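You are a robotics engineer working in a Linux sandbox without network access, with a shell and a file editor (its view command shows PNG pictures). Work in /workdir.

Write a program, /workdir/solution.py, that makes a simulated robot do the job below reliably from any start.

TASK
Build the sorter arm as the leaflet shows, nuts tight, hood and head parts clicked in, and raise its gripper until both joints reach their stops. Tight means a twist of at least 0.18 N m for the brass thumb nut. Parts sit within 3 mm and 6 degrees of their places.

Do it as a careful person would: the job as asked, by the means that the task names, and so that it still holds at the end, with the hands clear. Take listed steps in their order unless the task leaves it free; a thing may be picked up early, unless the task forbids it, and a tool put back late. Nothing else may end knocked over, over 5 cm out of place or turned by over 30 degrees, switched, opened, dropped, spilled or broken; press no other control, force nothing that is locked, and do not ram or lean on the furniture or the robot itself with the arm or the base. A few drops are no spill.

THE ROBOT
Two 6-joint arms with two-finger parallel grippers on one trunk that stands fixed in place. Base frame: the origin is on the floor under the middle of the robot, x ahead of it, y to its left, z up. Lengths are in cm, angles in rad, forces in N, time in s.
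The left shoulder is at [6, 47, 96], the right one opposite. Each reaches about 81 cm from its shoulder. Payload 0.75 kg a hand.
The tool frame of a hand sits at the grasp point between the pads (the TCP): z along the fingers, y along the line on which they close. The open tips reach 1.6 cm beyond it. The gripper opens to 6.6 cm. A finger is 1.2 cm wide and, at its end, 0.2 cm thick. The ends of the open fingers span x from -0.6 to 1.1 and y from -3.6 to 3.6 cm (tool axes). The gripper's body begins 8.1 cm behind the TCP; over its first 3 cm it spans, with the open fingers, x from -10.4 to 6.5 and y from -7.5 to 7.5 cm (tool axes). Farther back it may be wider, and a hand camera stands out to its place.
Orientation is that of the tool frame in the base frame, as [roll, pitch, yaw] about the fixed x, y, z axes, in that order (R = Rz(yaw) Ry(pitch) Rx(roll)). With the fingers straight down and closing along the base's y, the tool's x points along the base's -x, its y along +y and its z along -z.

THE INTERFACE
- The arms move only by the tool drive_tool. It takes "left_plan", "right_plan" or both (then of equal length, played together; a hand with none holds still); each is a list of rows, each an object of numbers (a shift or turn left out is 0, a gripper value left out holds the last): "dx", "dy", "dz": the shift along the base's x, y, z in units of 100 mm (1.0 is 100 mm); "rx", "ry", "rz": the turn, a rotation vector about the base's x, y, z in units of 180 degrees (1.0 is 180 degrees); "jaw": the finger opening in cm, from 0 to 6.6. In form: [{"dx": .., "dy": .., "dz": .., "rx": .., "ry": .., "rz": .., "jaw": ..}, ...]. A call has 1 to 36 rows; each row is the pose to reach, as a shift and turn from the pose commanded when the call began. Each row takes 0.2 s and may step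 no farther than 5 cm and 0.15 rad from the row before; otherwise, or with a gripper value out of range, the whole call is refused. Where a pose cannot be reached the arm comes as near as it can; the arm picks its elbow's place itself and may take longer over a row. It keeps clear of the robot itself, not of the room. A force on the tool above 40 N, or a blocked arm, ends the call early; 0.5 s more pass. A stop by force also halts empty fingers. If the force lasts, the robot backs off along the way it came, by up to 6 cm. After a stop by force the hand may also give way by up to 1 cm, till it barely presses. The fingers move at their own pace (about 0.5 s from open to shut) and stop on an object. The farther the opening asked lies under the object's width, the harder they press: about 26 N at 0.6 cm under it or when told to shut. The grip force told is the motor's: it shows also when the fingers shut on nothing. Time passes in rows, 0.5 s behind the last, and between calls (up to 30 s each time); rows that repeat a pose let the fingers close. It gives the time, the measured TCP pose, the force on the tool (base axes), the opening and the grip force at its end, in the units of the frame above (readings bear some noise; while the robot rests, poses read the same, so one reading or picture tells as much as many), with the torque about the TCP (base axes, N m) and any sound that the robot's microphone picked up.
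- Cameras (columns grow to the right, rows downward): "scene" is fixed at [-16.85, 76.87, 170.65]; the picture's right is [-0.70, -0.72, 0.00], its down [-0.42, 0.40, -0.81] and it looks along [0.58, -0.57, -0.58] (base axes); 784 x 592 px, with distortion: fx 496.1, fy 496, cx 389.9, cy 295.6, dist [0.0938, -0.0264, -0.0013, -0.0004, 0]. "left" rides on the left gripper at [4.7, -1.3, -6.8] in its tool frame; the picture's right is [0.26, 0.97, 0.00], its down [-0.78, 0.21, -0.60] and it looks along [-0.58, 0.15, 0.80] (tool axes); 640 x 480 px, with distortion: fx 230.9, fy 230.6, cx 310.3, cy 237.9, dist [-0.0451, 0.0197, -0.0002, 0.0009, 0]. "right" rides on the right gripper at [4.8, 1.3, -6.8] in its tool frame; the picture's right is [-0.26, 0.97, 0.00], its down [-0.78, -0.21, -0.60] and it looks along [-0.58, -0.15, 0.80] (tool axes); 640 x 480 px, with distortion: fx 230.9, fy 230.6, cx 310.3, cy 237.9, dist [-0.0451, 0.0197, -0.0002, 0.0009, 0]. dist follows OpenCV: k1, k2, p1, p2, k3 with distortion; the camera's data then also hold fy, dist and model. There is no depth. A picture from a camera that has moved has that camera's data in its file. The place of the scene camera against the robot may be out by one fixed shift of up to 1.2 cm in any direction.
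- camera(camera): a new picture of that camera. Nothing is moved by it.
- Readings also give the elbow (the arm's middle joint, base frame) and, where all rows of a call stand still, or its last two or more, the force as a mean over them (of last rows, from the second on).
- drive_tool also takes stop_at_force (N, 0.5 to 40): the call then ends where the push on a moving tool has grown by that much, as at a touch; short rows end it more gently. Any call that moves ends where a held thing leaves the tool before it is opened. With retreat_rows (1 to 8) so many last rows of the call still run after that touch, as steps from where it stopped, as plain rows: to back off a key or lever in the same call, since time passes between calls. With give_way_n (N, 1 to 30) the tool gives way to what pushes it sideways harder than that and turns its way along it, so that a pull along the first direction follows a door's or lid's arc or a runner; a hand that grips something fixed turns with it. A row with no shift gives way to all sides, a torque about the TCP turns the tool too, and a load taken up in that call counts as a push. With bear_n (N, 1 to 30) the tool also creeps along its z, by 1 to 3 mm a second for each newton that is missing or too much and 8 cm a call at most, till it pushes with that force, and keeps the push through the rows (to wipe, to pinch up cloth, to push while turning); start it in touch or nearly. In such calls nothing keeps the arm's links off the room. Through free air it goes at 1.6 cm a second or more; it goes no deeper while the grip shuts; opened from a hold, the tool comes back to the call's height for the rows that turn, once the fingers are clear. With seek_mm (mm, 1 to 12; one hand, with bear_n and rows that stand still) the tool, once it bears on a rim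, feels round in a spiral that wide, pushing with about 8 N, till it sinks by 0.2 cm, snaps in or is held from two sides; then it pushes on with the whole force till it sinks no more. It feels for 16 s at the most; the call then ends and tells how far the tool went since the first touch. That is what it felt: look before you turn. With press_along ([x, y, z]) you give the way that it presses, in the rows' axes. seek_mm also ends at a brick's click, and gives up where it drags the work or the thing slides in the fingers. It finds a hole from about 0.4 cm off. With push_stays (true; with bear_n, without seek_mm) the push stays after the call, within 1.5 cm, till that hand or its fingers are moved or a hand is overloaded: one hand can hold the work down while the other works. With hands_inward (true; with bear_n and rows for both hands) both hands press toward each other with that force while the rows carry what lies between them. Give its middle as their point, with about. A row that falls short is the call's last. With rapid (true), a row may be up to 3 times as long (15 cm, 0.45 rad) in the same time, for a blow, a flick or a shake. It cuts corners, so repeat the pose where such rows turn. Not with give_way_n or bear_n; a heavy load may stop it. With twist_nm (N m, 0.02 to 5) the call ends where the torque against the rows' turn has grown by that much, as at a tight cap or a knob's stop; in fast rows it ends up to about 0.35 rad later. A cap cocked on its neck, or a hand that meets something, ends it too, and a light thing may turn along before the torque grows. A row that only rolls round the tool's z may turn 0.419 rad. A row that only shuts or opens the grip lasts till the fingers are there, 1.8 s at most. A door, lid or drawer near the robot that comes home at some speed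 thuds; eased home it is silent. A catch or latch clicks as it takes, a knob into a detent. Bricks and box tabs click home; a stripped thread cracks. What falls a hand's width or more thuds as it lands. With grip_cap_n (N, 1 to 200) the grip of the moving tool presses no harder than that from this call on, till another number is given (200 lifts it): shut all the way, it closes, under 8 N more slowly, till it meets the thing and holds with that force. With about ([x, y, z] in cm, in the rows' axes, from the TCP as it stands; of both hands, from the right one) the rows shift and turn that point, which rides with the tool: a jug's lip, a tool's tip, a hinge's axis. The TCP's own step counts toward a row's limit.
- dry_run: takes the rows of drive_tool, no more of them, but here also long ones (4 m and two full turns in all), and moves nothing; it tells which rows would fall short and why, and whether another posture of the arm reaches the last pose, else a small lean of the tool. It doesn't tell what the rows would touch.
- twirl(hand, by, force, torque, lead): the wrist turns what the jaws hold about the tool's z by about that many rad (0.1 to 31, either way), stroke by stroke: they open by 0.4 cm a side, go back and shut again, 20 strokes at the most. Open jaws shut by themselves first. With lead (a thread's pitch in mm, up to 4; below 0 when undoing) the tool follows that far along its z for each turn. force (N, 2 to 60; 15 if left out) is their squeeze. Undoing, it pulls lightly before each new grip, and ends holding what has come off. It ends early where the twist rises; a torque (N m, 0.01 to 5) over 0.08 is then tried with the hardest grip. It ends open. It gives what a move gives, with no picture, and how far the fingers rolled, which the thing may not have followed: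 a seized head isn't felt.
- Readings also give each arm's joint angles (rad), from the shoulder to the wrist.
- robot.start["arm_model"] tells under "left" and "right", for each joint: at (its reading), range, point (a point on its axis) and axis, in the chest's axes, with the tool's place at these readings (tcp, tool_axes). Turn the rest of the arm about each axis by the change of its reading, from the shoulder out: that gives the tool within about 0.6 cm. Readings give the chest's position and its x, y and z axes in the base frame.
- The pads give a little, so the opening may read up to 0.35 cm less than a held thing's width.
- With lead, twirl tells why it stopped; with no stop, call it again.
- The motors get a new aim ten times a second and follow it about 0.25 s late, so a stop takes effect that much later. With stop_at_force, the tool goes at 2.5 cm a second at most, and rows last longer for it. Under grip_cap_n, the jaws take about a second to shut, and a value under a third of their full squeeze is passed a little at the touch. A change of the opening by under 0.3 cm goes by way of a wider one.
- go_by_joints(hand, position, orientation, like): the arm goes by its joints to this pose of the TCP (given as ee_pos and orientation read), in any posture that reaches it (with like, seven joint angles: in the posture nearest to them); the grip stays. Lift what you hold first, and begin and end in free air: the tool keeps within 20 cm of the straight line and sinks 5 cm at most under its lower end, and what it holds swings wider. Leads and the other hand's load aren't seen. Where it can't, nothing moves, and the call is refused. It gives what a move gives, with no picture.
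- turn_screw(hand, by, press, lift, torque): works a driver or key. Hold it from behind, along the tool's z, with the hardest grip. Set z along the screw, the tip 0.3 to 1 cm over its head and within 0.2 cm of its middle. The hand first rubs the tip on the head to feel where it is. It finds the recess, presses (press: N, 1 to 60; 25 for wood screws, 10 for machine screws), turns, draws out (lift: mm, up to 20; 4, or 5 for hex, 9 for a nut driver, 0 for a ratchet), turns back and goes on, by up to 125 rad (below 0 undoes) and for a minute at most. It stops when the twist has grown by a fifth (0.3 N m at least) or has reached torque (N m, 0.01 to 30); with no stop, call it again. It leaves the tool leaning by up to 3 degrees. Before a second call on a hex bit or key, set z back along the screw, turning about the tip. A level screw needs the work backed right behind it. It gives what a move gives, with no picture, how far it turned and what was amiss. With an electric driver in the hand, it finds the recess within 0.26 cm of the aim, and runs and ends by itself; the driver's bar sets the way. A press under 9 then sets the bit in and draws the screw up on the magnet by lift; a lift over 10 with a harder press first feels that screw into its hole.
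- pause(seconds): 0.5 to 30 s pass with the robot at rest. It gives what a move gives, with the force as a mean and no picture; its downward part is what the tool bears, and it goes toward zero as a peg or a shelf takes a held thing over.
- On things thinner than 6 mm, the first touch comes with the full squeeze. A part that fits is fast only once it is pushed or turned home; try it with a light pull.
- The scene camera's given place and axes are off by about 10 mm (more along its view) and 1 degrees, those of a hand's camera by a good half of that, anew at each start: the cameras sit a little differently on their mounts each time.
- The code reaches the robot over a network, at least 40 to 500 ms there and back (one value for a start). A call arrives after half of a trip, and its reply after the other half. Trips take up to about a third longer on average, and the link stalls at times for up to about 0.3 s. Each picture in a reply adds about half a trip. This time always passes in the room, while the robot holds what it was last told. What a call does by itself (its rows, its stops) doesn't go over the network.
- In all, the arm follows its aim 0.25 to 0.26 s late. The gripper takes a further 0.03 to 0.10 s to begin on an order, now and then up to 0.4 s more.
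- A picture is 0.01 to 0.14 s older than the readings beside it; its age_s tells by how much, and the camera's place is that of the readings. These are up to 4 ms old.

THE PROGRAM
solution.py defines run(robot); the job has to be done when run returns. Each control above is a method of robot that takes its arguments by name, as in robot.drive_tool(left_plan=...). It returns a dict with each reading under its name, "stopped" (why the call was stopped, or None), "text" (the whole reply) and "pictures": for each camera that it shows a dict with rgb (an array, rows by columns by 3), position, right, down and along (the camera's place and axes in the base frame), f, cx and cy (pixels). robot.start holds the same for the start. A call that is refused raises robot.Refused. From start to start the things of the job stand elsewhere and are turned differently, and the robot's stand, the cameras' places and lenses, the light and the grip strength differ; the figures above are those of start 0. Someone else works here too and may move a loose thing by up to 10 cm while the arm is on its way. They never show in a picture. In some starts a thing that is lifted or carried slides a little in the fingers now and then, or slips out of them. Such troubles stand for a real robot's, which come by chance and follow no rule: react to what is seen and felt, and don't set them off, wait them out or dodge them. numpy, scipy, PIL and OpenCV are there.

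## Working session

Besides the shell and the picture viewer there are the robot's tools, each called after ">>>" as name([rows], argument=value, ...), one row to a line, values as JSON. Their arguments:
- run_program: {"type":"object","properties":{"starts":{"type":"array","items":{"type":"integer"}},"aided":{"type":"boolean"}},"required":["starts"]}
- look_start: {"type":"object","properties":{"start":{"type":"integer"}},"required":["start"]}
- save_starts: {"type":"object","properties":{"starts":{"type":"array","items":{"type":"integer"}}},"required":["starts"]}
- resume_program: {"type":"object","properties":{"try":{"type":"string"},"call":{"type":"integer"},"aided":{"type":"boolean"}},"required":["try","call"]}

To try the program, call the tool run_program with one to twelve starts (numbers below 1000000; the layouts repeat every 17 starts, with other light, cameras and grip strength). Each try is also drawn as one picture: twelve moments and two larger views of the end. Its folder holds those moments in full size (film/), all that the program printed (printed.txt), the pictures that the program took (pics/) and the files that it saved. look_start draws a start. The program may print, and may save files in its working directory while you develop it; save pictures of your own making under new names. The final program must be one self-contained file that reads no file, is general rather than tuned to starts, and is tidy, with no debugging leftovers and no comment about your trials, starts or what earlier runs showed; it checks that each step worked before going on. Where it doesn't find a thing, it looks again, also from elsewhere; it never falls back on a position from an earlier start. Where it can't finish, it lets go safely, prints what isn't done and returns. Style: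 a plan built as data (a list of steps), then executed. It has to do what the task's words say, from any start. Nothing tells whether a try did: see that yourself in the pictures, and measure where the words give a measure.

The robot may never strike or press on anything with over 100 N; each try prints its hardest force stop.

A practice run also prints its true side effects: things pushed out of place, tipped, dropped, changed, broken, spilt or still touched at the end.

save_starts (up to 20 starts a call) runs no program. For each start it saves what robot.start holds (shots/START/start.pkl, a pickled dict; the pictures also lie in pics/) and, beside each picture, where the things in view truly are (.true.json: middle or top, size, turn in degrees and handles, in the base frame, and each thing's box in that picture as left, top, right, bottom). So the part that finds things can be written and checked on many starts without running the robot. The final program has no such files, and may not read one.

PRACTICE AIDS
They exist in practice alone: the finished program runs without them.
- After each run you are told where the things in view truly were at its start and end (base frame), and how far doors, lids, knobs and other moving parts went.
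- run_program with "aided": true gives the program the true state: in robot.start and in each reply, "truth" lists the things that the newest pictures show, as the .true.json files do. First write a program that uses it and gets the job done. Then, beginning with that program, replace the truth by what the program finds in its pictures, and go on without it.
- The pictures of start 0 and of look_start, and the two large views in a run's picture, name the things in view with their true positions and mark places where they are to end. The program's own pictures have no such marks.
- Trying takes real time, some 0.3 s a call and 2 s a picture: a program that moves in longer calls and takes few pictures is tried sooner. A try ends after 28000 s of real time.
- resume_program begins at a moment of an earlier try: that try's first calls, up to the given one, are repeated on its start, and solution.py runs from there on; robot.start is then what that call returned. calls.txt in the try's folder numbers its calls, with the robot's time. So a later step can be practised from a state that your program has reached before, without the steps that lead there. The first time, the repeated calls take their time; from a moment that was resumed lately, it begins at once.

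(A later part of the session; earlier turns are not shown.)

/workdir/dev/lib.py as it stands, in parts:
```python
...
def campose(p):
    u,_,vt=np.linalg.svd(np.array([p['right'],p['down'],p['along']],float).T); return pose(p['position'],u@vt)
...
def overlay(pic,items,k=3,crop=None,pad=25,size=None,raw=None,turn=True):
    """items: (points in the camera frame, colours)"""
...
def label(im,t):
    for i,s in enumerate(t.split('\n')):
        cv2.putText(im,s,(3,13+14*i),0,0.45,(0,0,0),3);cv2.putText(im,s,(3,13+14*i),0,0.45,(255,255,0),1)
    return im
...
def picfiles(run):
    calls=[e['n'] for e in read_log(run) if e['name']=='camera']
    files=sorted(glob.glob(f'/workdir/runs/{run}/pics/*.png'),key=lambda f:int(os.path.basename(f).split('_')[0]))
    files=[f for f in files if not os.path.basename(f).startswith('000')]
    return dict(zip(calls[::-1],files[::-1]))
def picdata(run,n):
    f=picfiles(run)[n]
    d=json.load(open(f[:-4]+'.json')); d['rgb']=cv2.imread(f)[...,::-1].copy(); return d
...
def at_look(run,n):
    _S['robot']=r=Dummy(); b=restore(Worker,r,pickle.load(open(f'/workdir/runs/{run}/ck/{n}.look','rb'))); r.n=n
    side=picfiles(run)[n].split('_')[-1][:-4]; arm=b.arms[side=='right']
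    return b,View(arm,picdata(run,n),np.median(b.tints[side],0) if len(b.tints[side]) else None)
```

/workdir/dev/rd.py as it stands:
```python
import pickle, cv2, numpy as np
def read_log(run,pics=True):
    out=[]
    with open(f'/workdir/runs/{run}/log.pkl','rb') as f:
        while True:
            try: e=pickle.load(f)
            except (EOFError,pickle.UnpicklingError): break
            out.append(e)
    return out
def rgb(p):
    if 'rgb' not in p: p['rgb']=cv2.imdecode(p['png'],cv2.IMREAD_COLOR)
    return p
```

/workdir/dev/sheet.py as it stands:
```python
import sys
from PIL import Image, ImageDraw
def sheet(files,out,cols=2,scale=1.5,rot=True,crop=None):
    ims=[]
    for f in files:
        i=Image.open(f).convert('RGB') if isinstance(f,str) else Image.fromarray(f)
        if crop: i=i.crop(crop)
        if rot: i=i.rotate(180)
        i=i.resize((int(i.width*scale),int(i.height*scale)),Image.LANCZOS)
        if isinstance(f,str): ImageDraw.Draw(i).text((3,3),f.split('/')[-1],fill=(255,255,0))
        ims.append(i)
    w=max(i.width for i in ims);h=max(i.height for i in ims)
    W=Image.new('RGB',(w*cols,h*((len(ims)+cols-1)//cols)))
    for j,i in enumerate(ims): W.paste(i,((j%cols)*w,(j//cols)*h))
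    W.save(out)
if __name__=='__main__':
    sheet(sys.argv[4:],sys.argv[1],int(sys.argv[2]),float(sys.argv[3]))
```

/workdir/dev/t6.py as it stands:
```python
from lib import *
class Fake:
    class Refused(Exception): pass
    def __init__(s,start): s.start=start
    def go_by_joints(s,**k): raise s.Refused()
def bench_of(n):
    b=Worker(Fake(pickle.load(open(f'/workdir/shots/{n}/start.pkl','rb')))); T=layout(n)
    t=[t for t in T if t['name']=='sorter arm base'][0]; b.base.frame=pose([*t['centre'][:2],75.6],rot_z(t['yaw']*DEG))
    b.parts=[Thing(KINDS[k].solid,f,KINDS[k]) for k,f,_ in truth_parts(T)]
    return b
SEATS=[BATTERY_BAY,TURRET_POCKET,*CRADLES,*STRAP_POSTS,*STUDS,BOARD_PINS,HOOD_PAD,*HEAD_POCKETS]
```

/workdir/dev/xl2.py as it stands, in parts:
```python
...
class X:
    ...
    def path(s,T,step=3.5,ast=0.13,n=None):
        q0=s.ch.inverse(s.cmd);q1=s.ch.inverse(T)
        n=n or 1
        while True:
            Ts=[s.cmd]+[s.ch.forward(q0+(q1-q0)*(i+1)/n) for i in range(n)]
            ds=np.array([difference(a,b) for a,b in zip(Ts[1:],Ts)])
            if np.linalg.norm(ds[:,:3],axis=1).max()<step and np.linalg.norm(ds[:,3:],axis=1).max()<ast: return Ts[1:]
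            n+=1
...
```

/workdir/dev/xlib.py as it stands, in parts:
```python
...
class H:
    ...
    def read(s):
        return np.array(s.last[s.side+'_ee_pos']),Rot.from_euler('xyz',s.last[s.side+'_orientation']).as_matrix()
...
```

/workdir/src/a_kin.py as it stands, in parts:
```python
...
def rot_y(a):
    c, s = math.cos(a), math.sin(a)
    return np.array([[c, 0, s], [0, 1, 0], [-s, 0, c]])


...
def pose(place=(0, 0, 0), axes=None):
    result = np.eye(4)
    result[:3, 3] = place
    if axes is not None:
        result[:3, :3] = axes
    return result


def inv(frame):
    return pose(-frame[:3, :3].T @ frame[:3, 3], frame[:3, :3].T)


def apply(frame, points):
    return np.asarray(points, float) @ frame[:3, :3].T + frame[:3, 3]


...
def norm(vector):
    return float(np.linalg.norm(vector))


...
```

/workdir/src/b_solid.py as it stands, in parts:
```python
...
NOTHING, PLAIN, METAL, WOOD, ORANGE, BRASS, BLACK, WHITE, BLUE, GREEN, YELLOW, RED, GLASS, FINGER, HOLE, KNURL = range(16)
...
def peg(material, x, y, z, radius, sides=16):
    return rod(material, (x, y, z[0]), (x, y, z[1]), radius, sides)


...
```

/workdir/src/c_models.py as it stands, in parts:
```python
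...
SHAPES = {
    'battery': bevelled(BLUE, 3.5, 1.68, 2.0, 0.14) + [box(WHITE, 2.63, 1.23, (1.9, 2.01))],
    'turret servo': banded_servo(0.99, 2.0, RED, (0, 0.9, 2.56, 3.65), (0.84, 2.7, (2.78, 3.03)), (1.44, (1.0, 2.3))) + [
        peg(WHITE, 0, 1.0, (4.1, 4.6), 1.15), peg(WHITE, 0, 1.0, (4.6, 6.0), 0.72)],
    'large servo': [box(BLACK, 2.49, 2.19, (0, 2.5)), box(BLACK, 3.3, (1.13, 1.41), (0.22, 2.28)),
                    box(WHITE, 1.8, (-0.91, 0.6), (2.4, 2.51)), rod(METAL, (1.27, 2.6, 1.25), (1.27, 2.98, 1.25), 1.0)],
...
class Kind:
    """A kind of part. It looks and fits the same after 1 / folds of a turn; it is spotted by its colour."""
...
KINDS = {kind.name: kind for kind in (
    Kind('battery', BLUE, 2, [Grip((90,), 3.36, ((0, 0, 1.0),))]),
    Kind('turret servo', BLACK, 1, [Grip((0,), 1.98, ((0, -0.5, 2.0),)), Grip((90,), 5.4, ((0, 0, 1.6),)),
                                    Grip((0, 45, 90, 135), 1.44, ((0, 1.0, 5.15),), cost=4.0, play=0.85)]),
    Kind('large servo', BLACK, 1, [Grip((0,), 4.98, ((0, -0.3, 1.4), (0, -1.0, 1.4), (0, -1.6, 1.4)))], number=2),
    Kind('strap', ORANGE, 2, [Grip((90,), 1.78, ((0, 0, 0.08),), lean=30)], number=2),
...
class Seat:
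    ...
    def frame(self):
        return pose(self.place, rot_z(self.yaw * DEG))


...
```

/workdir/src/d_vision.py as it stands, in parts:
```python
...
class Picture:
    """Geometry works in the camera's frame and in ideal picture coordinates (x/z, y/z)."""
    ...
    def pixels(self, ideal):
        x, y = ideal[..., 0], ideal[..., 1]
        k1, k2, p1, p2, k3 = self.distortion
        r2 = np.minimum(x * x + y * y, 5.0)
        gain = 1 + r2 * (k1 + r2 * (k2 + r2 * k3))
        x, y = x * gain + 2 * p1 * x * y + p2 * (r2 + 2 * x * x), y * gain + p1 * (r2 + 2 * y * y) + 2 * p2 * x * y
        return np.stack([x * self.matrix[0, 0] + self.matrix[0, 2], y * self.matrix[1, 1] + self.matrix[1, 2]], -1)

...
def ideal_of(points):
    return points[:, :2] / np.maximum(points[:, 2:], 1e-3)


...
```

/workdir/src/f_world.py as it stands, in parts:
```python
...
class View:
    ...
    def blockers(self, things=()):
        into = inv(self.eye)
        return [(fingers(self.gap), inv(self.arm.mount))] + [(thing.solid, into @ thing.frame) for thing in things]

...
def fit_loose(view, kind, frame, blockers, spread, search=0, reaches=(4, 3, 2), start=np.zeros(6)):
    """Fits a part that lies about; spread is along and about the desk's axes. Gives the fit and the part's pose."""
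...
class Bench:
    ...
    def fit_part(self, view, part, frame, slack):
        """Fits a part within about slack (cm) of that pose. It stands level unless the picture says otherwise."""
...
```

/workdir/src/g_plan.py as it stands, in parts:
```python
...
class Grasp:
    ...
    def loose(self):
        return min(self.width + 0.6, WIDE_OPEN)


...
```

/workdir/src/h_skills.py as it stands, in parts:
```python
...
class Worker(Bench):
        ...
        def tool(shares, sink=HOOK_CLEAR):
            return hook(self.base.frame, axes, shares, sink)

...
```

```bash
cd /workdir; cat src/d_vision.py; sed -n 1,40p src/c_models.py; grep -n "^def \|^class " dev/lib.py
```

```text
# ---------------------------------------------------------------- pictures and model fitting

def ramp(value, zero, one):
    return np.clip((value - zero) / (one - zero), 0, 1)


def darkness(light):
    return ramp(np.log(light + 0.03), 0.2, -2.0)


def golden(warm, sunny):
    return ramp(sunny, 0.20, 0.90) * ramp(warm, 0.58, 0.38) * ramp(warm, -0.45, -0.20)


# How much a colour looks like a material, from warm = log(R/G), sunny = log(G/B) and light (the desk: 0, 0, 1).
LOOKS = {
    ORANGE: lambda warm, sunny, light: ramp(warm, 0.17, 0.68) * ramp(sunny, 0.15, 0.55),
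    BRASS: lambda warm, sunny, light: golden(warm, sunny) * ramp(light, 0.1, 0.6),
    KNURL: lambda warm, sunny, light: golden(warm, sunny),
    YELLOW: lambda warm, sunny, light: golden(warm, sunny) * ramp(light, 0.1, 0.4),
    RED: lambda warm, sunny, light: ramp(warm, 0.35, 0.80) * ramp(sunny, 0.90, 0.50),
    BLUE: lambda warm, sunny, light: ramp(sunny, -0.25, -0.65) * ramp(warm, 0.0, -0.20),
    GREEN: lambda warm, sunny, light: ramp(warm, -0.20, -0.65) * ramp(sunny, -0.15, 0.15),
    BLACK: lambda warm, sunny, light: ramp(np.log(light + 0.03), -0.35, -2.0) * ramp(np.hypot(warm, sunny), 1.05, 0.7),
    HOLE: lambda warm, sunny, light: 1.3 * darkness(light),
    WHITE: lambda warm, sunny, light: ramp(light, 0.40, 0.75) * ramp(np.hypot(warm, sunny), 0.45, 0.25),
    GLASS: lambda warm, sunny, light: ramp(warm, -0.03, -0.10) * ramp(light, 0.2, 0.3) * ramp(np.hypot(warm, sunny), 0.75, 0.55),
}


class Picture:
    """Geometry works in the camera's frame and in ideal picture coordinates (x/z, y/z)."""

    def __init__(self, data, tint=None):
        self.rgb = cv2.GaussianBlur(data['rgb'].astype(np.float32), (0, 0), 0.6)
        self.focal = float(data['f'])
        self.matrix = np.array([[data['f'], 0, data['cx']], [0, data.get('fy', data['f']), data['cy']], [0, 0, 1.0]])
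        self.distortion = np.array(data.get('dist', np.zeros(5)), float)
        self.size = np.array(self.rgb.shape[1::-1])
        red, green, blue = np.moveaxis(np.log(self.rgb + 8), 2, 0)
        bright = self.rgb.max(2)
        warm, sunny, level = red - green, green - blue, np.percentile(bright[::4, ::4], 85)
        if tint is None:
            desk = (bright > 0.6 * level) & (bright < 245) & (np.hypot(warm, sunny) < 0.55)
            tint = (np.median(warm[desk]), np.median(sunny[desk])) if desk.any() else (0, 0)
        self.tint = tint
        burnt = self.rgb > 248
        if level > 248:
            gains = np.exp([tint[0] + tint[1], tint[1], 0])
            level = np.percentile((self.rgb[::4, ::4] * gains.max() / gains).max(2), 85)

        def untinted(ratio, cast, above, below):
            return np.where(np.where(ratio < cast, burnt[..., above], burnt[..., below]), np.float32(0), ratio - np.float32(cast))

        self.colours = untinted(warm, tint[0], 0, 1), untinted(sunny, tint[1], 1, 2), bright / np.float32(level)
        self.maps = {}

    def looks(self, material):
        if material not in self.maps:
            self.maps[material] = LOOKS[material](*self.colours).astype(np.float32)
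        return self.maps[material]

    def pixels(self, ideal):
        x, y = ideal[..., 0], ideal[..., 1]
        k1, k2, p1, p2, k3 = self.distortion
        r2 = np.minimum(x * x + y * y, 5.0)
        gain = 1 + r2 * (k1 + r2 * (k2 + r2 * k3))
        x, y = x * gain + 2 * p1 * x * y + p2 * (r2 + 2 * x * x), y * gain + p1 * (r2 + 2 * y * y) + 2 * p2 * x * y
        return np.stack([x * self.matrix[0, 0] + self.matrix[0, 2], y * self.matrix[1, 1] + self.matrix[1, 2]], -1)

    def rays(self, pixels):
        ideal = cv2.undistortPoints(np.asarray(pixels, float).reshape(-1, 1, 2), self.matrix, self.distortion)
        return rays_of(ideal.reshape(-1, 2))

    def shows(self, points, margin=4):
        at = self.pixels(ideal_of(points))
        return (points[:, 2] > 1) & ((at >= margin) & (at <= self.size - 1 - margin)).all(1)


def ideal_of(points):
    return points[:, :2] / np.maximum(points[:, 2:], 1e-3)


def rays_of(ideal):
    return unit(np.c_[ideal, np.ones(len(ideal))])


def sample(image, pixels):
    pixels = pixels.astype(np.float32)
    return cv2.remap(image, pixels[..., 0], pixels[..., 1], cv2.INTER_LINEAR, borderMode=cv2.BORDER_REPLICATE)


class Outline:
    """Points on the visible edges of a posed solid, with the material on either side of each."""

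    def __init__(self, picture, solid, frame, others=(), spacing=3.0):
        edges = solid.edges
        a, b = solid.corners[edges[:, 0]], solid.corners[edges[:, 1]]
        eye = inv(frame)[:3, 3]
        first, second = [((eye - a) * solid.normals[edges[:, k]]).sum(1) > 0 for k in (2, 3)]
        a, b = apply(frame, a), apply(frame, b)
        usable = np.where(edges[:, 5] > 0, first != second, first | second)
        counts = np.linalg.norm(ideal_of(a) - ideal_of(b), axis=1) * picture.focal / spacing
        counts = np.minimum(counts + (np.arange(len(counts)) * 0.618) % 1, 90).astype(int) * usable
        edge = np.repeat(np.arange(len(edges)), counts)
        share = (np.arange(len(edge)) - (np.cumsum(counts) - counts)[edge] + 0.5) / counts[edge]
        points = a[edge] + (b - a)[edge] * share[:, None]
        side = unit(np.cross(points, (b - a)[edge]))
        outward = (solid.normals[edges[edge, 2]] + solid.normals[edges[edge, 3]]) @ frame[:3, :3].T
        side *= np.where((side * outward).sum(1) < 0, -1, 1)[:, None]
        keep = np.flatnonzero(picture.shows(points))
        ideal, normal = ideal_of(points[keep]), unit(side[keep, :2])
        step = normal * 1.3 / picture.focal
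        depth, material, which = (v.reshape(3, -1) for v in cast_all(
            [(solid, frame), *others], rays_of(np.r_[ideal, ideal - step, ideal + step])))
        limit = np.linalg.norm(points[keep], axis=1) - 0.08
        covered = ((which[1:] > 0) & (depth[1:] < limit - 0.3)).any(0) | (material[1:] == FINGER).any(0) & (solid.materials[0] != FINGER)
        good = (depth[0] > limit) & ~covered & (material[1] != material[2]) & (material[1:] != PLAIN).all(0)
        good = np.flatnonzero(good)
        good = np.delete(good, cKDTree(ideal[good]).query_pairs(0.55 * spacing / picture.focal, output_type='ndarray')[:, 1])
        keep = keep[good]
        self.edge, self.share, self.normal = edge[keep], share[keep], normal[good]
        self.points = apply(inv(frame), points[keep])
        self.inner, self.outer = (np.where(m == FINGER, BLACK, m) for m in material[1:, good])
        self.telling = np.isin(self.inner, list(LOOKS)).astype(int) + np.isin(self.outer, list(LOOKS))
        self.telling[(self.inner == WHITE) & (self.outer == NOTHING) | (self.inner + self.outer == BRASS + KNURL) & np.isin(self.inner, (BRASS, KNURL))] = 0

    def contrast(self, picture, pixels):
        """Inner material's look minus outer material's look at rows of pixels, a row for each point."""
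        result = np.zeros(pixels.shape[:2], np.float32)
        for material in set(self.inner) | set(self.outer):
            if material in LOOKS:
                sign = (self.inner == material).astype(int) - (self.outer == material)
                rows = np.flatnonzero(sign * self.telling)
                if len(rows):
                    result[rows] += sign[rows, None] * sample(picture.looks(material), pixels[rows])
        return result / np.maximum(self.telling, 1)[:, None]

    def measure(self, picture, frame, reach):
        """Offset (px) along each normal of the edge in the picture, and how good a match that edge is."""
        ideal = ideal_of(apply(frame, self.points))
        steps = np.arange(-reach - 2, reach + 3)
        pixels = picture.pixels(ideal[:, None] + self.normal[:, None] * steps[:, None] / picture.focal)
        colour = sample(picture.rgb, pixels)
        slope = np.linalg.norm(colour[:, 2:] - colour[:, :-2], axis=2)
        before, here, after = slope[:, :-2], slope[:, 1:-1], slope[:, 2:]
        contrast = self.contrast(picture, pixels)
        match = np.clip(1.5 * (contrast[:, :-4] - contrast[:, 4:]), 0, 1)
        match[self.telling == 0] = 0.3 if reach <= 3 else 0.15 if reach <= 6 else 0
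        quality = match * ramp(here / (colour[:, 2:-2].max(2) + 60), 0.03, 0.11) * ((here >= before) & (here > after))
        best = (quality * np.exp(-0.7 * (steps[2:-2] / reach) ** 2)).argmax(1)
        rows = np.arange(len(best))
        before, here, after = before[rows, best], here[rows, best], after[rows, best]
        fraction = np.clip(0.5 * (after - before) / np.maximum(2 * here - before - after, 1e-3), -0.5, 0.5)
        return best - reach + fraction, quality[rows, best]

    def best_shift(self, picture, frame, reach, step=2):
        """The shift in the picture (px) at which the materials match best, and the mean match there."""
        axis = np.arange(-reach, reach + 1, step)
        shifts = np.stack(np.meshgrid(axis, axis), -1).reshape(-1, 2)
        ideal = ideal_of(apply(frame, self.points))
        sides = [self.contrast(picture, picture.pixels(ideal + self.normal * k / picture.focal)[:, None] + shifts) for k in (-2, 2)]
        score = (sides[0] - sides[1]).sum(0) / max(np.count_nonzero(self.telling), 1)
        best = (score * (1 - 0.1 * (shifts ** 2).sum(1) / reach ** 2)).argmax()
        return shifts[best], float(score[best])


class Fit:
    """Fits a solid's pose in the camera's frame. The pose may leave the guess by a step (shift, turn) taken
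    in the frame hinge, with the given standard deviations."""

    def __init__(self, picture, solid, guess, hinge, spread, others=(), search=0, reaches=(6, 4, 3, 2), spacing=3.0, start=np.zeros(6)):
        self.guess, self.hinge, self.step = guess, hinge, start
        self.prior = np.diag(1 / np.array(spread, float) ** 2)
        self.frame, self.information = self.placed(), self.prior
        self.count = self.found = self.score = self.merit = self.evidence = 0
        if search:
            outline = Outline(picture, solid, self.frame, others, 1.5 * spacing)
            if np.count_nonzero(outline.telling) < 8:
                return
            shift, _ = outline.best_shift(picture, self.frame, search, 2 if search <= 24 else 3)
            self.solve(picture, outline, outline.normal @ shift, 0.2 * (outline.telling > 0), 20.0)
        for reach in reaches:
            self.outline = outline = Outline(picture, solid, self.frame, others, spacing)
            if len(outline.points) < 6:
                return
            offset, quality = outline.measure(picture, self.frame, reach)
            self.agree = (np.abs(self.solve(picture, outline, offset, quality, 0.3 * reach)) < 1.1) * ramp(quality, 0.05, 0.4)
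        telling = outline.telling > 0
        self.count, self.found = np.count_nonzero(telling), float(self.agree[telling].sum())
        self.score = self.found / max(self.count, 1)
        self.merit = (self.found + self.agree[~telling].sum()) / max(self.count + 0.6 * np.count_nonzero(~telling), 1)
        self.evidence = self.agree.sum() - 0.4 * self.count - 0.25 * np.count_nonzero(~telling) - self.step @ self.prior @ self.step

    def placed(self):
        return self.hinge @ pose(self.step[:3], rot(self.step[3:])) @ inv(self.hinge) @ self.guess

    def solve(self, picture, outline, offset, weight, tolerance):
        target = (ideal_of(apply(self.frame, outline.points)) * outline.normal).sum(1) * picture.focal + offset
        axes = self.hinge[:3, :3]
        for turn in range(5):
            points = apply(self.frame, outline.points)
            along = (ideal_of(points) * outline.normal).sum(1)
            error = target - along * picture.focal
            rate = np.c_[outline.normal, -along] * (picture.focal / points[:, 2:])
            arm = points - apply(self.hinge, self.step[:3])
            slopes = np.c_[rate @ axes, np.cross(arm, rate) @ axes]
            weighted = slopes.T * (0.6 * weight / (1 + (error / (tolerance * max(1, 3 - turn))) ** 2) ** 2)
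            self.information = weighted @ slopes + self.prior
            change = np.linalg.solve(self.information, weighted @ error - self.prior @ self.step)
            self.step = np.r_[self.step[:3] + change[:3], rotvec(rot(change[3:]) @ rot(self.step[3:]))]
            self.frame = self.placed()
        return error - slopes @ change

    def doubt(self, point):
        """Standard deviation, along the hinge's axes, of a point given in the camera's frame."""
        arm = apply(inv(self.hinge), point) - self.step[:3]
        slopes = np.c_[np.eye(3), np.cross(np.eye(3), arm).T]
        return np.sqrt(np.diag(slopes @ np.linalg.inv(self.information) @ slopes.T))


# ---------------------------------------------------------------- the hand, the kit's base and its parts

def finger_pieces():
    def wedge(outline, thickness):
        inner = np.array([(x, 0.1 * (TIP - z), z) for x, z in outline])
        return FINGER, inner, inner + [(0, thickness(z), 0) for _, z in outline], False
    return [wedge([(0.03, TIP), (1.03, TIP), (2.16, -3.9), (-2.41, -5.1)], lambda z: 0.165 + 0.318 * (TIP - z)),
            wedge([(1.9, -3.55), (2.69, -4.26), (2.93, -4.7), (2.93, -5.1), (2.64, -5.55), (2.08, -5.75), (-1.8, -5.8),
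                   (-2.26, -5.55), (-2.41, -5.1)], lambda z: 1.87),
            box(FINGER, (-1.71, 2.08), (0.76, 2.6), (-8.1, -5.8))]


@functools.lru_cache(maxsize=64)
def fingers(gap):
    one = moved(pose((0, gap / 2, 0)), finger_pieces())
    return Solid(one + moved(pose(axes=np.diag([1, -1, 1])), one))


@functools.lru_cache(maxsize=64)
def padded_fingers(gap):
    return Solid(fingers(gap).pieces + [box(FINGER, 0.6, (s * gap / 2, s * (gap / 2 + 0.2)), (0, TIP)) for s in (1, -1)])


TIP, WIDE_OPEN = 1.6, 6.6
HAND_BODY = Solid([box(FINGER, (-1.9, 2.4), 7.6, (-11.2, -8.1)), box(FINGER, (4.2, 6.5), 2.2, (-9.6, -7.0)),
                   box(FINGER, (1.7, 6.0), 2.0, (-13.5, -9.6)), box(FINGER, (-7.0, 1.7), 1.8, (-15.0, -11.2)),
                   slab(FINGER, [(-8.4, -10.0), (-10.4, -10.4), (-12.7, -13.0), (-11.0, -15.5), (-6.3, -15.0), (-6.3, -11.4)], 1, (-2.4, 2.4)),
                   peg(FINGER, 0, 0, (-24, -15), 4.2, 8)])


def wall(axis, inner, outward, span, z, thickness=0.27):
    """A pocket's wall with its lead-in."""
    outer = inner + outward * thickness
    return slab(ORANGE, [(inner, z[0]), (outer, z[0]), (outer, z[1] - 0.08), (inner + outward * 0.255, z[1]), (inner, z[1] - 0.24)],
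                axis, span)


def pocket(x, y, half_x, half_y, z):
3:def _load(*names):
13:def campose(p):
15:def toolpose(r,side): return pose(r[side+'_ee_pos'],Rotation.from_euler('xyz',r[side+'_orientation']).as_matrix())
16:def overlay(pic,items,k=3,crop=None,pad=25,size=None,raw=None,turn=True):
32:def fitdots(f):
35:def label(im,t):
39:def bundle(make,par,free,views,iters=6,reaches=None,psig=0.5,verbose=True):
69:def joints(r,side): return np.array(r[side+'_joint angles'])[[0,1,3,4,5,6]]
70:def chain(side): return Chain([6,47 if side=='left' else -47,96],-1 if side=='left' else 1)
71:def truebase(r):
74:def shots_of(L):
83:def truth_parts(things):
85:def layout(n):
93:class Replay:
96:def replay_survey(run):
109:def note(*a): print(*[_fmt(x) for x in a])
110:def mark(*a): pass
111:def keep(*a): pass
112:class Dummy:
114:def load(run,n=None):
118:def picfiles(run):
123:def picdata(run,n):
126:def read_fits(run):
132:def offset(run): return 0
133:def at_look(run,n):
```

```bash
cd /workdir/dev; sed -n 1,12p lib.py; sed -n 83,150p lib.py; cat t9.py; sed -n 1,60p ../runs/022_start100/notes.txt | cut -c1-130 | grep -v MARK | head -40; grep -v MARK ../runs/024_start114/notes.txt | sed -n 1,16p | cut -c1-130; ls ../runs/022_start100/ck | head -5
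```

```text
import sys,pickle,glob,time,json
sys.path.insert(0,'/workdir/dev')
def _load(*names):
    for n in names:
        f=glob.glob(f'/workdir/src/{n}_*.py')[0]
        exec(compile(open(f).read(),f,'exec'),globals())
import os
_load(*[n for n in os.environ.get('MODS','abcdefghi') if glob.glob(f'/workdir/src/{n}_*.py')])
from rd import read_log, rgb as withrgb
from sheet import sheet
from plot import panel, grid
np.set_printoptions(precision=2,suppress=True,linewidth=200)
def truth_parts(things):
    return [(NAMES[t['name']],pose(t['centre'],rot_z(t['yaw']*DEG))@pose(-np.array(CENTRE[NAMES[t['name']]])),t.get('tilt',0)) for t in things if t['name'] in NAMES]
def layout(n):
    lay=pickle.load(open('/workdir/dev/layouts.pkl','rb'))
    if n%17 in lay: return lay[n%17]
    out=[]
    for c in ('scene','left','right'):
        for t in json.load(open(f'/workdir/shots/{n%17}/pics/000_{c}.true.json'))['things']:
            if not any(u['name']==t['name'] and norm(np.subtract(u['centre'],t['centre']))<0.5 for u in out): out.append(t)
    return out
class Replay:
    def __init__(s,L): s.start=L[0]['r']; s.next=None
    def camera(s,camera): return s.next
def replay_survey(run):
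    L=read_log(run); R=Replay(L); b=Bench(R); views=[]; known=False
    for e in L[1:]:
        if e['name']!='camera':
            for a in b.arms: a.take(e['r'])
            continue
        s=e['kw']['camera']; a=b.arms[s=='right']; withrgb(e['r']['pictures'][s]); R.next=e['r']; v=b.look(a)
        if e['tag']=='first':
            a.mount=inv(fit_mount(v).frame); f=(known and b.sight_base(v)) or b.search_base(v); known=known or bool(f)
        else: f=b.sight_base(v)
        v.fit=f; views.append(v)
    return b,views
exec(open('/workdir/dev/log.py').read()); exec(open('/workdir/dev/aid.py').read())
def note(*a): print(*[_fmt(x) for x in a])
def mark(*a): pass
def keep(*a): pass
class Dummy:
    def __init__(s): s.start={}; s.truth=[]; s.seen=[]; s.n=0
def load(run,n=None):
    if n is None: n=max(int(os.path.basename(f)[:-4]) for f in glob.glob(f'/workdir/runs/{run}/ck/*.pkl'))
    _S['robot']=r=Dummy(); return restore(Worker,r,pickle.load(open(f'/workdir/runs/{run}/ck/{n}.pkl','rb')))
@functools.lru_cache(None)
def picfiles(run):
    calls=[e['n'] for e in read_log(run) if e['name']=='camera']
    files=sorted(glob.glob(f'/workdir/runs/{run}/pics/*.png'),key=lambda f:int(os.path.basename(f).split('_')[0]))
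    files=[f for f in files if not os.path.basename(f).startswith('000')]
    return dict(zip(calls[::-1],files[::-1]))
def picdata(run,n):
    f=picfiles(run)[n]
    d=json.load(open(f[:-4]+'.json')); d['rgb']=cv2.imread(f)[...,::-1].copy(); return d
def read_fits(run):
    out=[]
    with open(f'/workdir/runs/{run}/fits.pkl','rb') as f:
        while True:
            try: out.append(pickle.load(f))
            except (EOFError,pickle.UnpicklingError): return out
def offset(run): return 0
def at_look(run,n):
    _S['robot']=r=Dummy(); b=restore(Worker,r,pickle.load(open(f'/workdir/runs/{run}/ck/{n}.look','rb'))); r.n=n
    side=picfiles(run)[n].split('_')[-1][:-4]; arm=b.arms[side=='right']
    return b,View(arm,picdata(run,n),np.median(b.tints[side],0) if len(b.tints[side]) else None)
from t6 import *
ORDER=[TURRET_POCKET,BATTERY_BAY]+SEATS[2:]
for n in map(int,sys.argv[1:]):
    b=bench_of(n); t0=time.time(); print(n,end=' ')
    for seat in ORDER:
        k=KINDS[seat.kind]; P=b.loose(k); s=seat.kind[:2]+seat.kind[-2:]
        if not P: print(s,'absent',end=' | '); continue
        p=P[0]
        try:
            for i in range(3):
                t=time.time(); l,p=best_of([(l.cost,l,p) for l,p in [(plan_leg(b,p,seat),p) for p in P]],'none'); P=[p]; s+=f' {l.arm.side[0]}{describe(l.grasp)}={l.cost:.1f}'+(f'[{time.time()-t:.0f}s]' if time.time()-t>8 else '')
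                if l.rest is None: break
                p.frame=l.rest; r=inv(b.base.frame)@l.rest; s+=f'>({r[0,3]:.0f},{r[1,3]:.0f})'
            p.frame=b.base.frame@seat.frame; p.seat=seat
            if seat.threaded: a,ax,_=plan_spin(b,p); s+=f' spin {a.side[0]}{tilt_of(pose(axes=ax@DOWN))/DEG:.0f}'
            if seat.clicks: a,g=plan_press(b,p); s+=f' press {a.side[0]}{tilt_of(g@pose(axes=DOWN))/DEG:.0f}'
        except Trouble as e: s+=' FAIL '+str(e)
        print(s,end=' | '); p.frame=b.base.frame@seat.frame; p.seat=seat
    try:
        a,ax=plan_lift(b); print('lift',a.side[0],ax[:,2],ax[2,1].round(),end=' ')
    except Trouble as e: print('FAIL',e)
    print(f'{time.time()-t0:.0f}s')
22 stock 13
22 turret servo right -0/0 0.08 
27  turn 0.70 0.61 59.44 42.75
31  at 0.73 [-0.1 -0.3 0.3|-0.4 0.2 -0.0]
31  turn 0.73 0.65 69.04 53.51
33 TROUBLE turret servo in its pocket the turret servo slipped out of the fingers
42 stock 12
51 stock 12
60 stock 12
69 stock 12
78 stock 12
87 stock 12
87 TROUBLE turret servo in its pocket the turret servo is not to be seen
97 stock 12
106 stock 12
115 stock 12
124 stock 12
133 stock 12
142 stock 12
142 TROUBLE turret servo in its pocket the turret servo is not to be seen
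152 stock 12
161 stock 12
170 stock 12
179 stock 12
188 stock 12
197 stock 12
197 TROUBLE turret servo in its pocket the turret servo is not to be seen
207 stock 12
216 stock 12
225 stock 12
234 stock 12
243 stock 12
252 stock 12
252 TROUBLE turret servo in its pocket the turret servo is not to be seen
262 stock 12
271 stock 12
280 stock 12
289 stock 12
298 stock 12
307 stock 12
22 stock 13
22 turret servo right 45/20 3.12 relay
27  turn 0.47 0.24 6.15 -12.37
31  at 0.44 [-0.2 0.1 -0.7|-0.2 0.0 -0.1]
31  turn 0.44 0.24 3.66 -12.74
33 TROUBLE turret servo in its pocket the turret servo slipped out of the fingers
43 stock 12
52 stock 12
10.look
100.look
102.look
104.look
106.look
```

```bash
cd /workdir/dev; tail -3 ../runs/024_start114/notes.txt; python - <<'E'
from lib import *
ims=[]
for run,name in (('022_start100','turret servo'),('024_start114','turret servo')):
    L=read_log(run)
    k=0
    for e in L:
        if e['name']=='camera' and 33<=e['n']<62:
            T=[t for t in e['r'].get('truth',[]) if t['name']==name]
            if T and k<6:
                k+=1
                d=picdata(run,e['n']); t=T[0]; print(run,e['n'],{k:v for k,v in t.items() if k not in('name',)})
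                pic=Picture(d); px=pic.pixels(ideal_of(apply(inv(campose(d)),np.array([t['centre']]))))[0]
                ims.append(label(overlay(pic,[],crop=(*(px-70),*(px+70)),size=260,raw=d['rgb']),f"{run[-3:]}:{e['n']}"))
sheet(ims,'/workdir/v/a.png',6,1,False)
E
```

```text
33 MARK 2 trouble
43 stock 12
52 stock 12Traceback (most recent call last):
  File "<stdin>", line 11, in <module>
  File "/workdir/dev/lib.py", line 124, in picdata
    f=picfiles(run)[n]
      ~~~~~~~~~~~~~^^^
KeyError: 34
```

View /workdir/v/a.png

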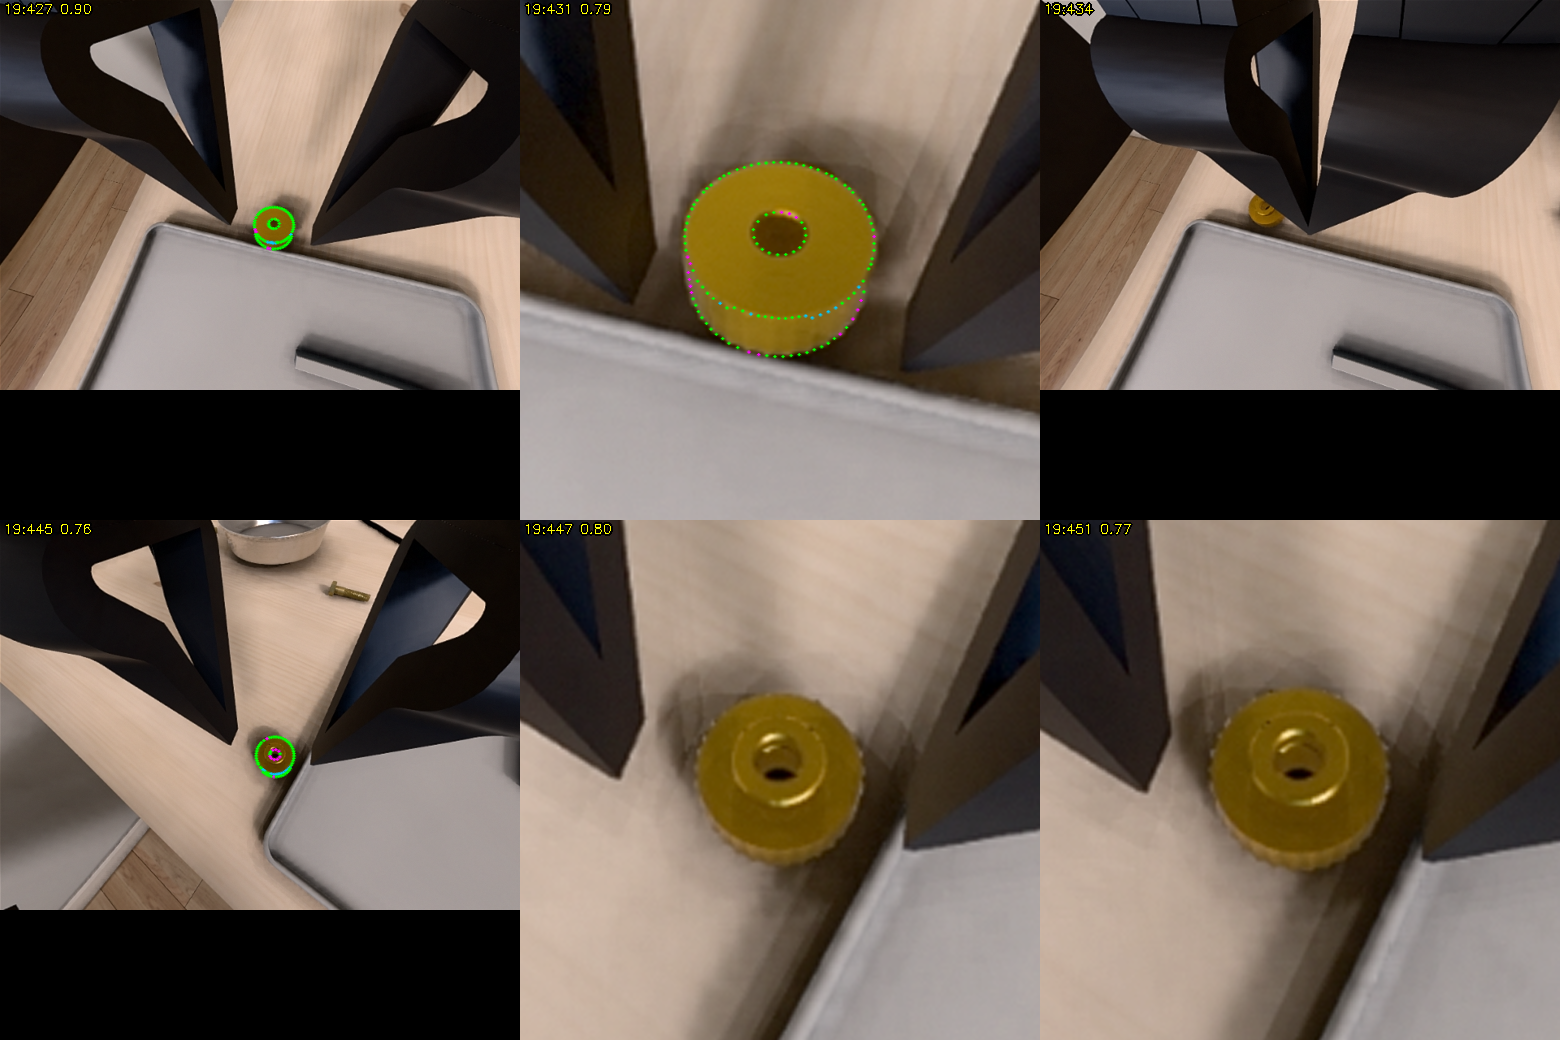

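```bash
cd /workdir/dev; python - <<'E'
from lib import *
ims=[]
for run,name in (('022_start100','turret servo'),('024_start114','turret servo')):
    L=read_log(run); P=picfiles(run); print(run,len(P),sorted(P)[:5],sorted(P)[-3:])
    k=0
    for e in L:
        if e['name']=='camera' and e['n'] in P and e['n']>33:
            T=[t for t in e['r'].get('truth',[]) if t['name']==name]
            if T and k<6:
                d=picdata(run,e['n']); t=T[0]
                pic=Picture(d); c=apply(inv(campose(d)),np.array([t['centre']])); px=pic.pixels(ideal_of(c))[0]
                if norm(c)>45: continue
                k+=1; print(run,e['n'],{k:v for k,v in t.items() if k not in('name',)})
                ims.append(label(overlay(pic,[],crop=(*(px-70),*(px+70)),size=260,raw=d['rgb']),f"{run[-3:]}:{e['n']}"))
sheet(ims,'/workdir/v/a.png',6,1,False)
E
```

```text
022_start100 0 [] []
024_start114 0 [] []Traceback (most recent call last):
  File "<stdin>", line 15, in <module>
  File "/workdir/dev/sheet.py", line 12, in sheet
    w=max(i.width for i in ims);h=max(i.height for i in ims)
ValueError: max() iterable argument is empty
```

View /workdir/v/a.png

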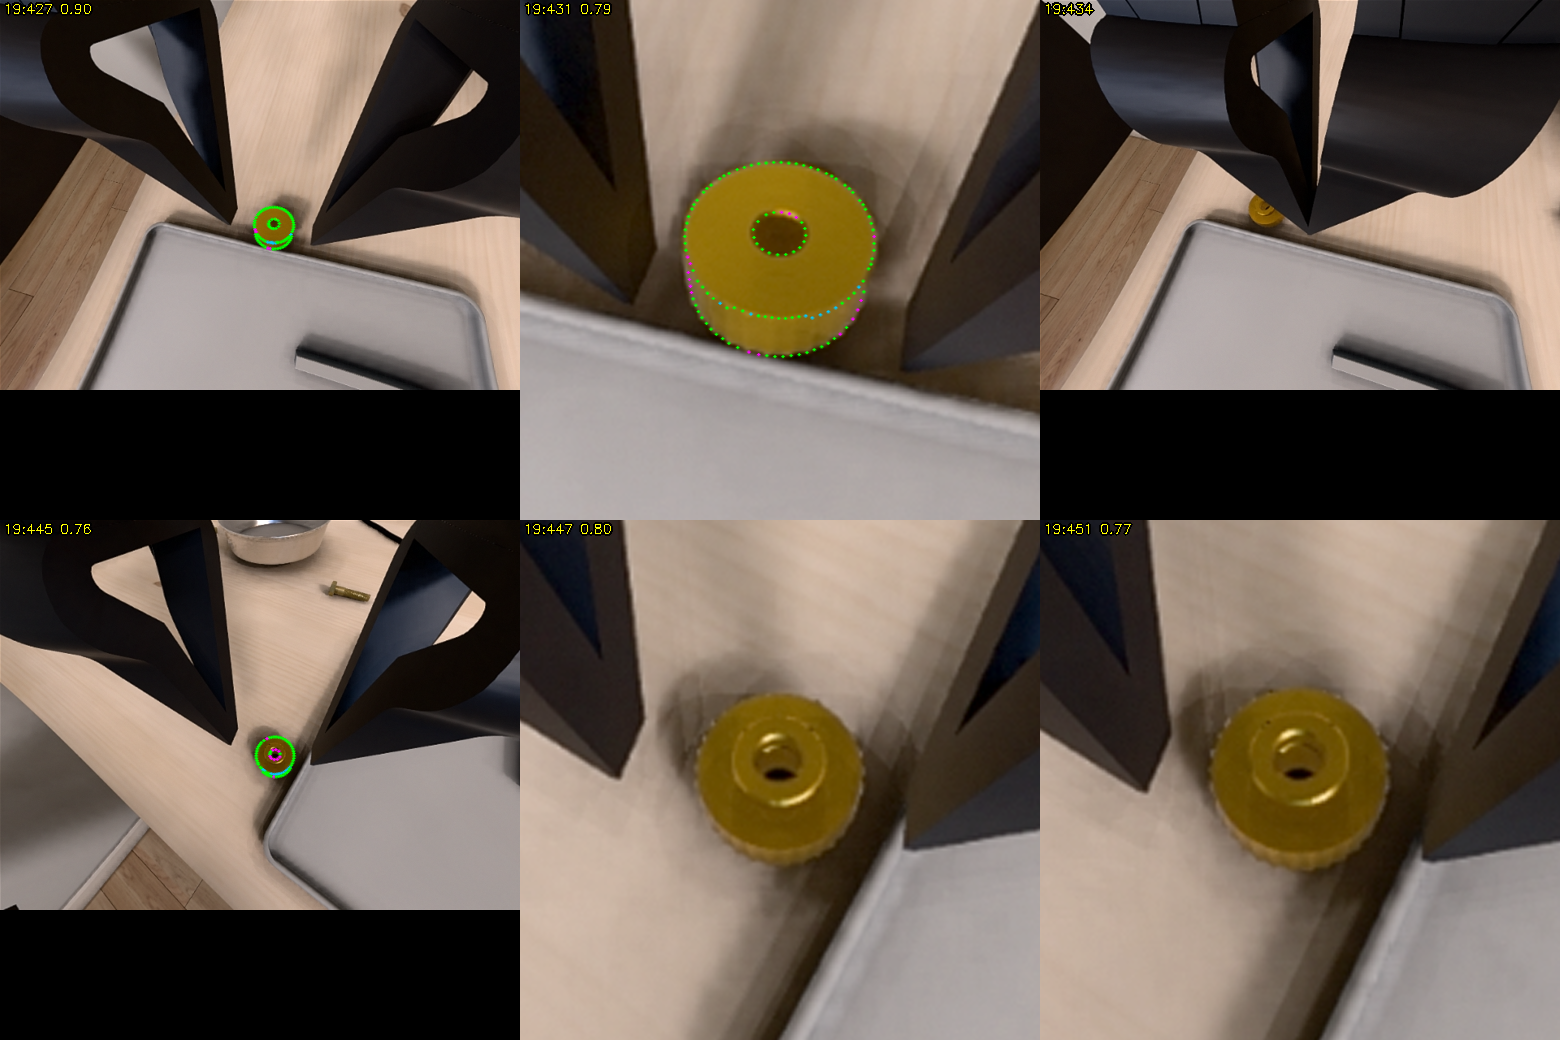

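```bash
cd /workdir; cp -r src src_bak7; df -h . | tail -1; grep -h "turret servo \(left\|right\)\|wrist servo \(left\|right\)" runs/03*/notes.txt runs/02[4-9]*/notes.txt | cut -d' ' -f2-5 | sort | uniq -c | sort -rn | head -30; cd dev; cat > nutflip.py <<'E'
from lib import *
import re
OLD=KINDS['thumb nut']
SHAPES['thumb nut']=[peg(BRASS,0,0,(1.3,1.405),1.26,24),peg(KNURL,0,0,(0.3,1.4),1.27,24),peg(HOLE,0,0,(1.3,1.41),0.35,10),
   peg(BRASS,0,0,(0.295,0.4),1.26,24),peg(KNURL,0,0,(0,0.3),0.68),peg(HOLE,0,0,(-0.01,0.1),0.35,10)]
K=Kind('thumb nut',BRASS,36,OLD.grips,2)
OVER=pose((0,0,1.7),rot_y(math.pi))
for run in sorted(glob.glob('/workdir/runs/031*')):
    run=os.path.basename(run); L=open(f'/workdir/runs/{run}/notes.txt').read().split('\n'); ns=[]
    for i,l in enumerate(L):
        if re.match(r'\d+ thumb nut (left|right)',l):
            n=int(l.split()[0]); at=next((int(x.split()[0]) for x in L[i+1:i+4] if ' at ' in x),None)
            if at: ns+= [k for k in sorted(picfiles(run)) if n<k<=at][-2:]
    out=[]
    for n in ns[:14]:
        b,v=at_look(run,n); tcp=v.arm.tool[:3,3]
        p=min(b.loose(OLD),key=lambda p:norm(p.frame[:3,3]-tcp)); p.kind=K; p.solid=K.solid
        K.solid=K.solid
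        f,fr=b.fit_part(v,p,p.frame,0.3)
        o,fo=fit_loose(v,K,fr@OVER,v.blockers(),[0.3,0.3,0.25,0.03,0.03,0.05],0,(4,3,2))
        out.append(f'{n}:{f.evidence-o.evidence:.0f}')
    print(run,*out,flush=True)
E
python nutflip.py
```

```text
/dev/vda        252G  2.9G   79G   4% /
      8 press wrist servo right
      7 turret servo left 180/-20
      6 turret servo right -90/0
      5 wrist servo right 180/15
      4 turret servo right -0/0
      3 wrist servo right 90/40
      3 wrist servo right 180/25
      3 wrist servo right 180/20
      3 turret servo right 180/-20
      3 turret servo right -0/30
      3 turret servo left -45/-3
      2 wrist servo right -0/0
      2 turret servo right 90/30
      2 turret servo right -90/-20
      2 turret servo left 45/30
      2 turret servo left -0/20
      1 wrist servo right 90/-20
      1 wrist servo right 180/3
      1 wrist servo right -0/-3
      1 turret servo right 90/0
      1 turret servo right 45/40
      1 turret servo right 45/20
      1 turret servo right 180/0
      1 turret servo right -90/20
      1 turret servo right -90/-10
      1 turret servo left 90/20
      1 turret servo left 90/-6
      1 turret servo left 180/-40
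      1 turret servo left 180/-30
      1 turret servo left 180/-25
031_start205 226:21 229:17 390:16 394:19
031_start206 236:20 239:23 434:19 436:20
031_start207 226:19 230:22 368:18 372:13
031_start209 222:17 225:20 577:12 581:17
031_start212
031_start215 209:27 212:27 450:14 453:20
031_start216 206:20 210:24 400:13 402:18
031_start217 241:21 245:15 414:18 417:20
031_start218 208:15 212:22 381:20 385:23
031_start219 255:15 258:23 429:19 431:38 445:-21 447:-4 463:-12 465:-9 480:-9 482:-4 497:-9 499:-3 515:-7 517:-2
```

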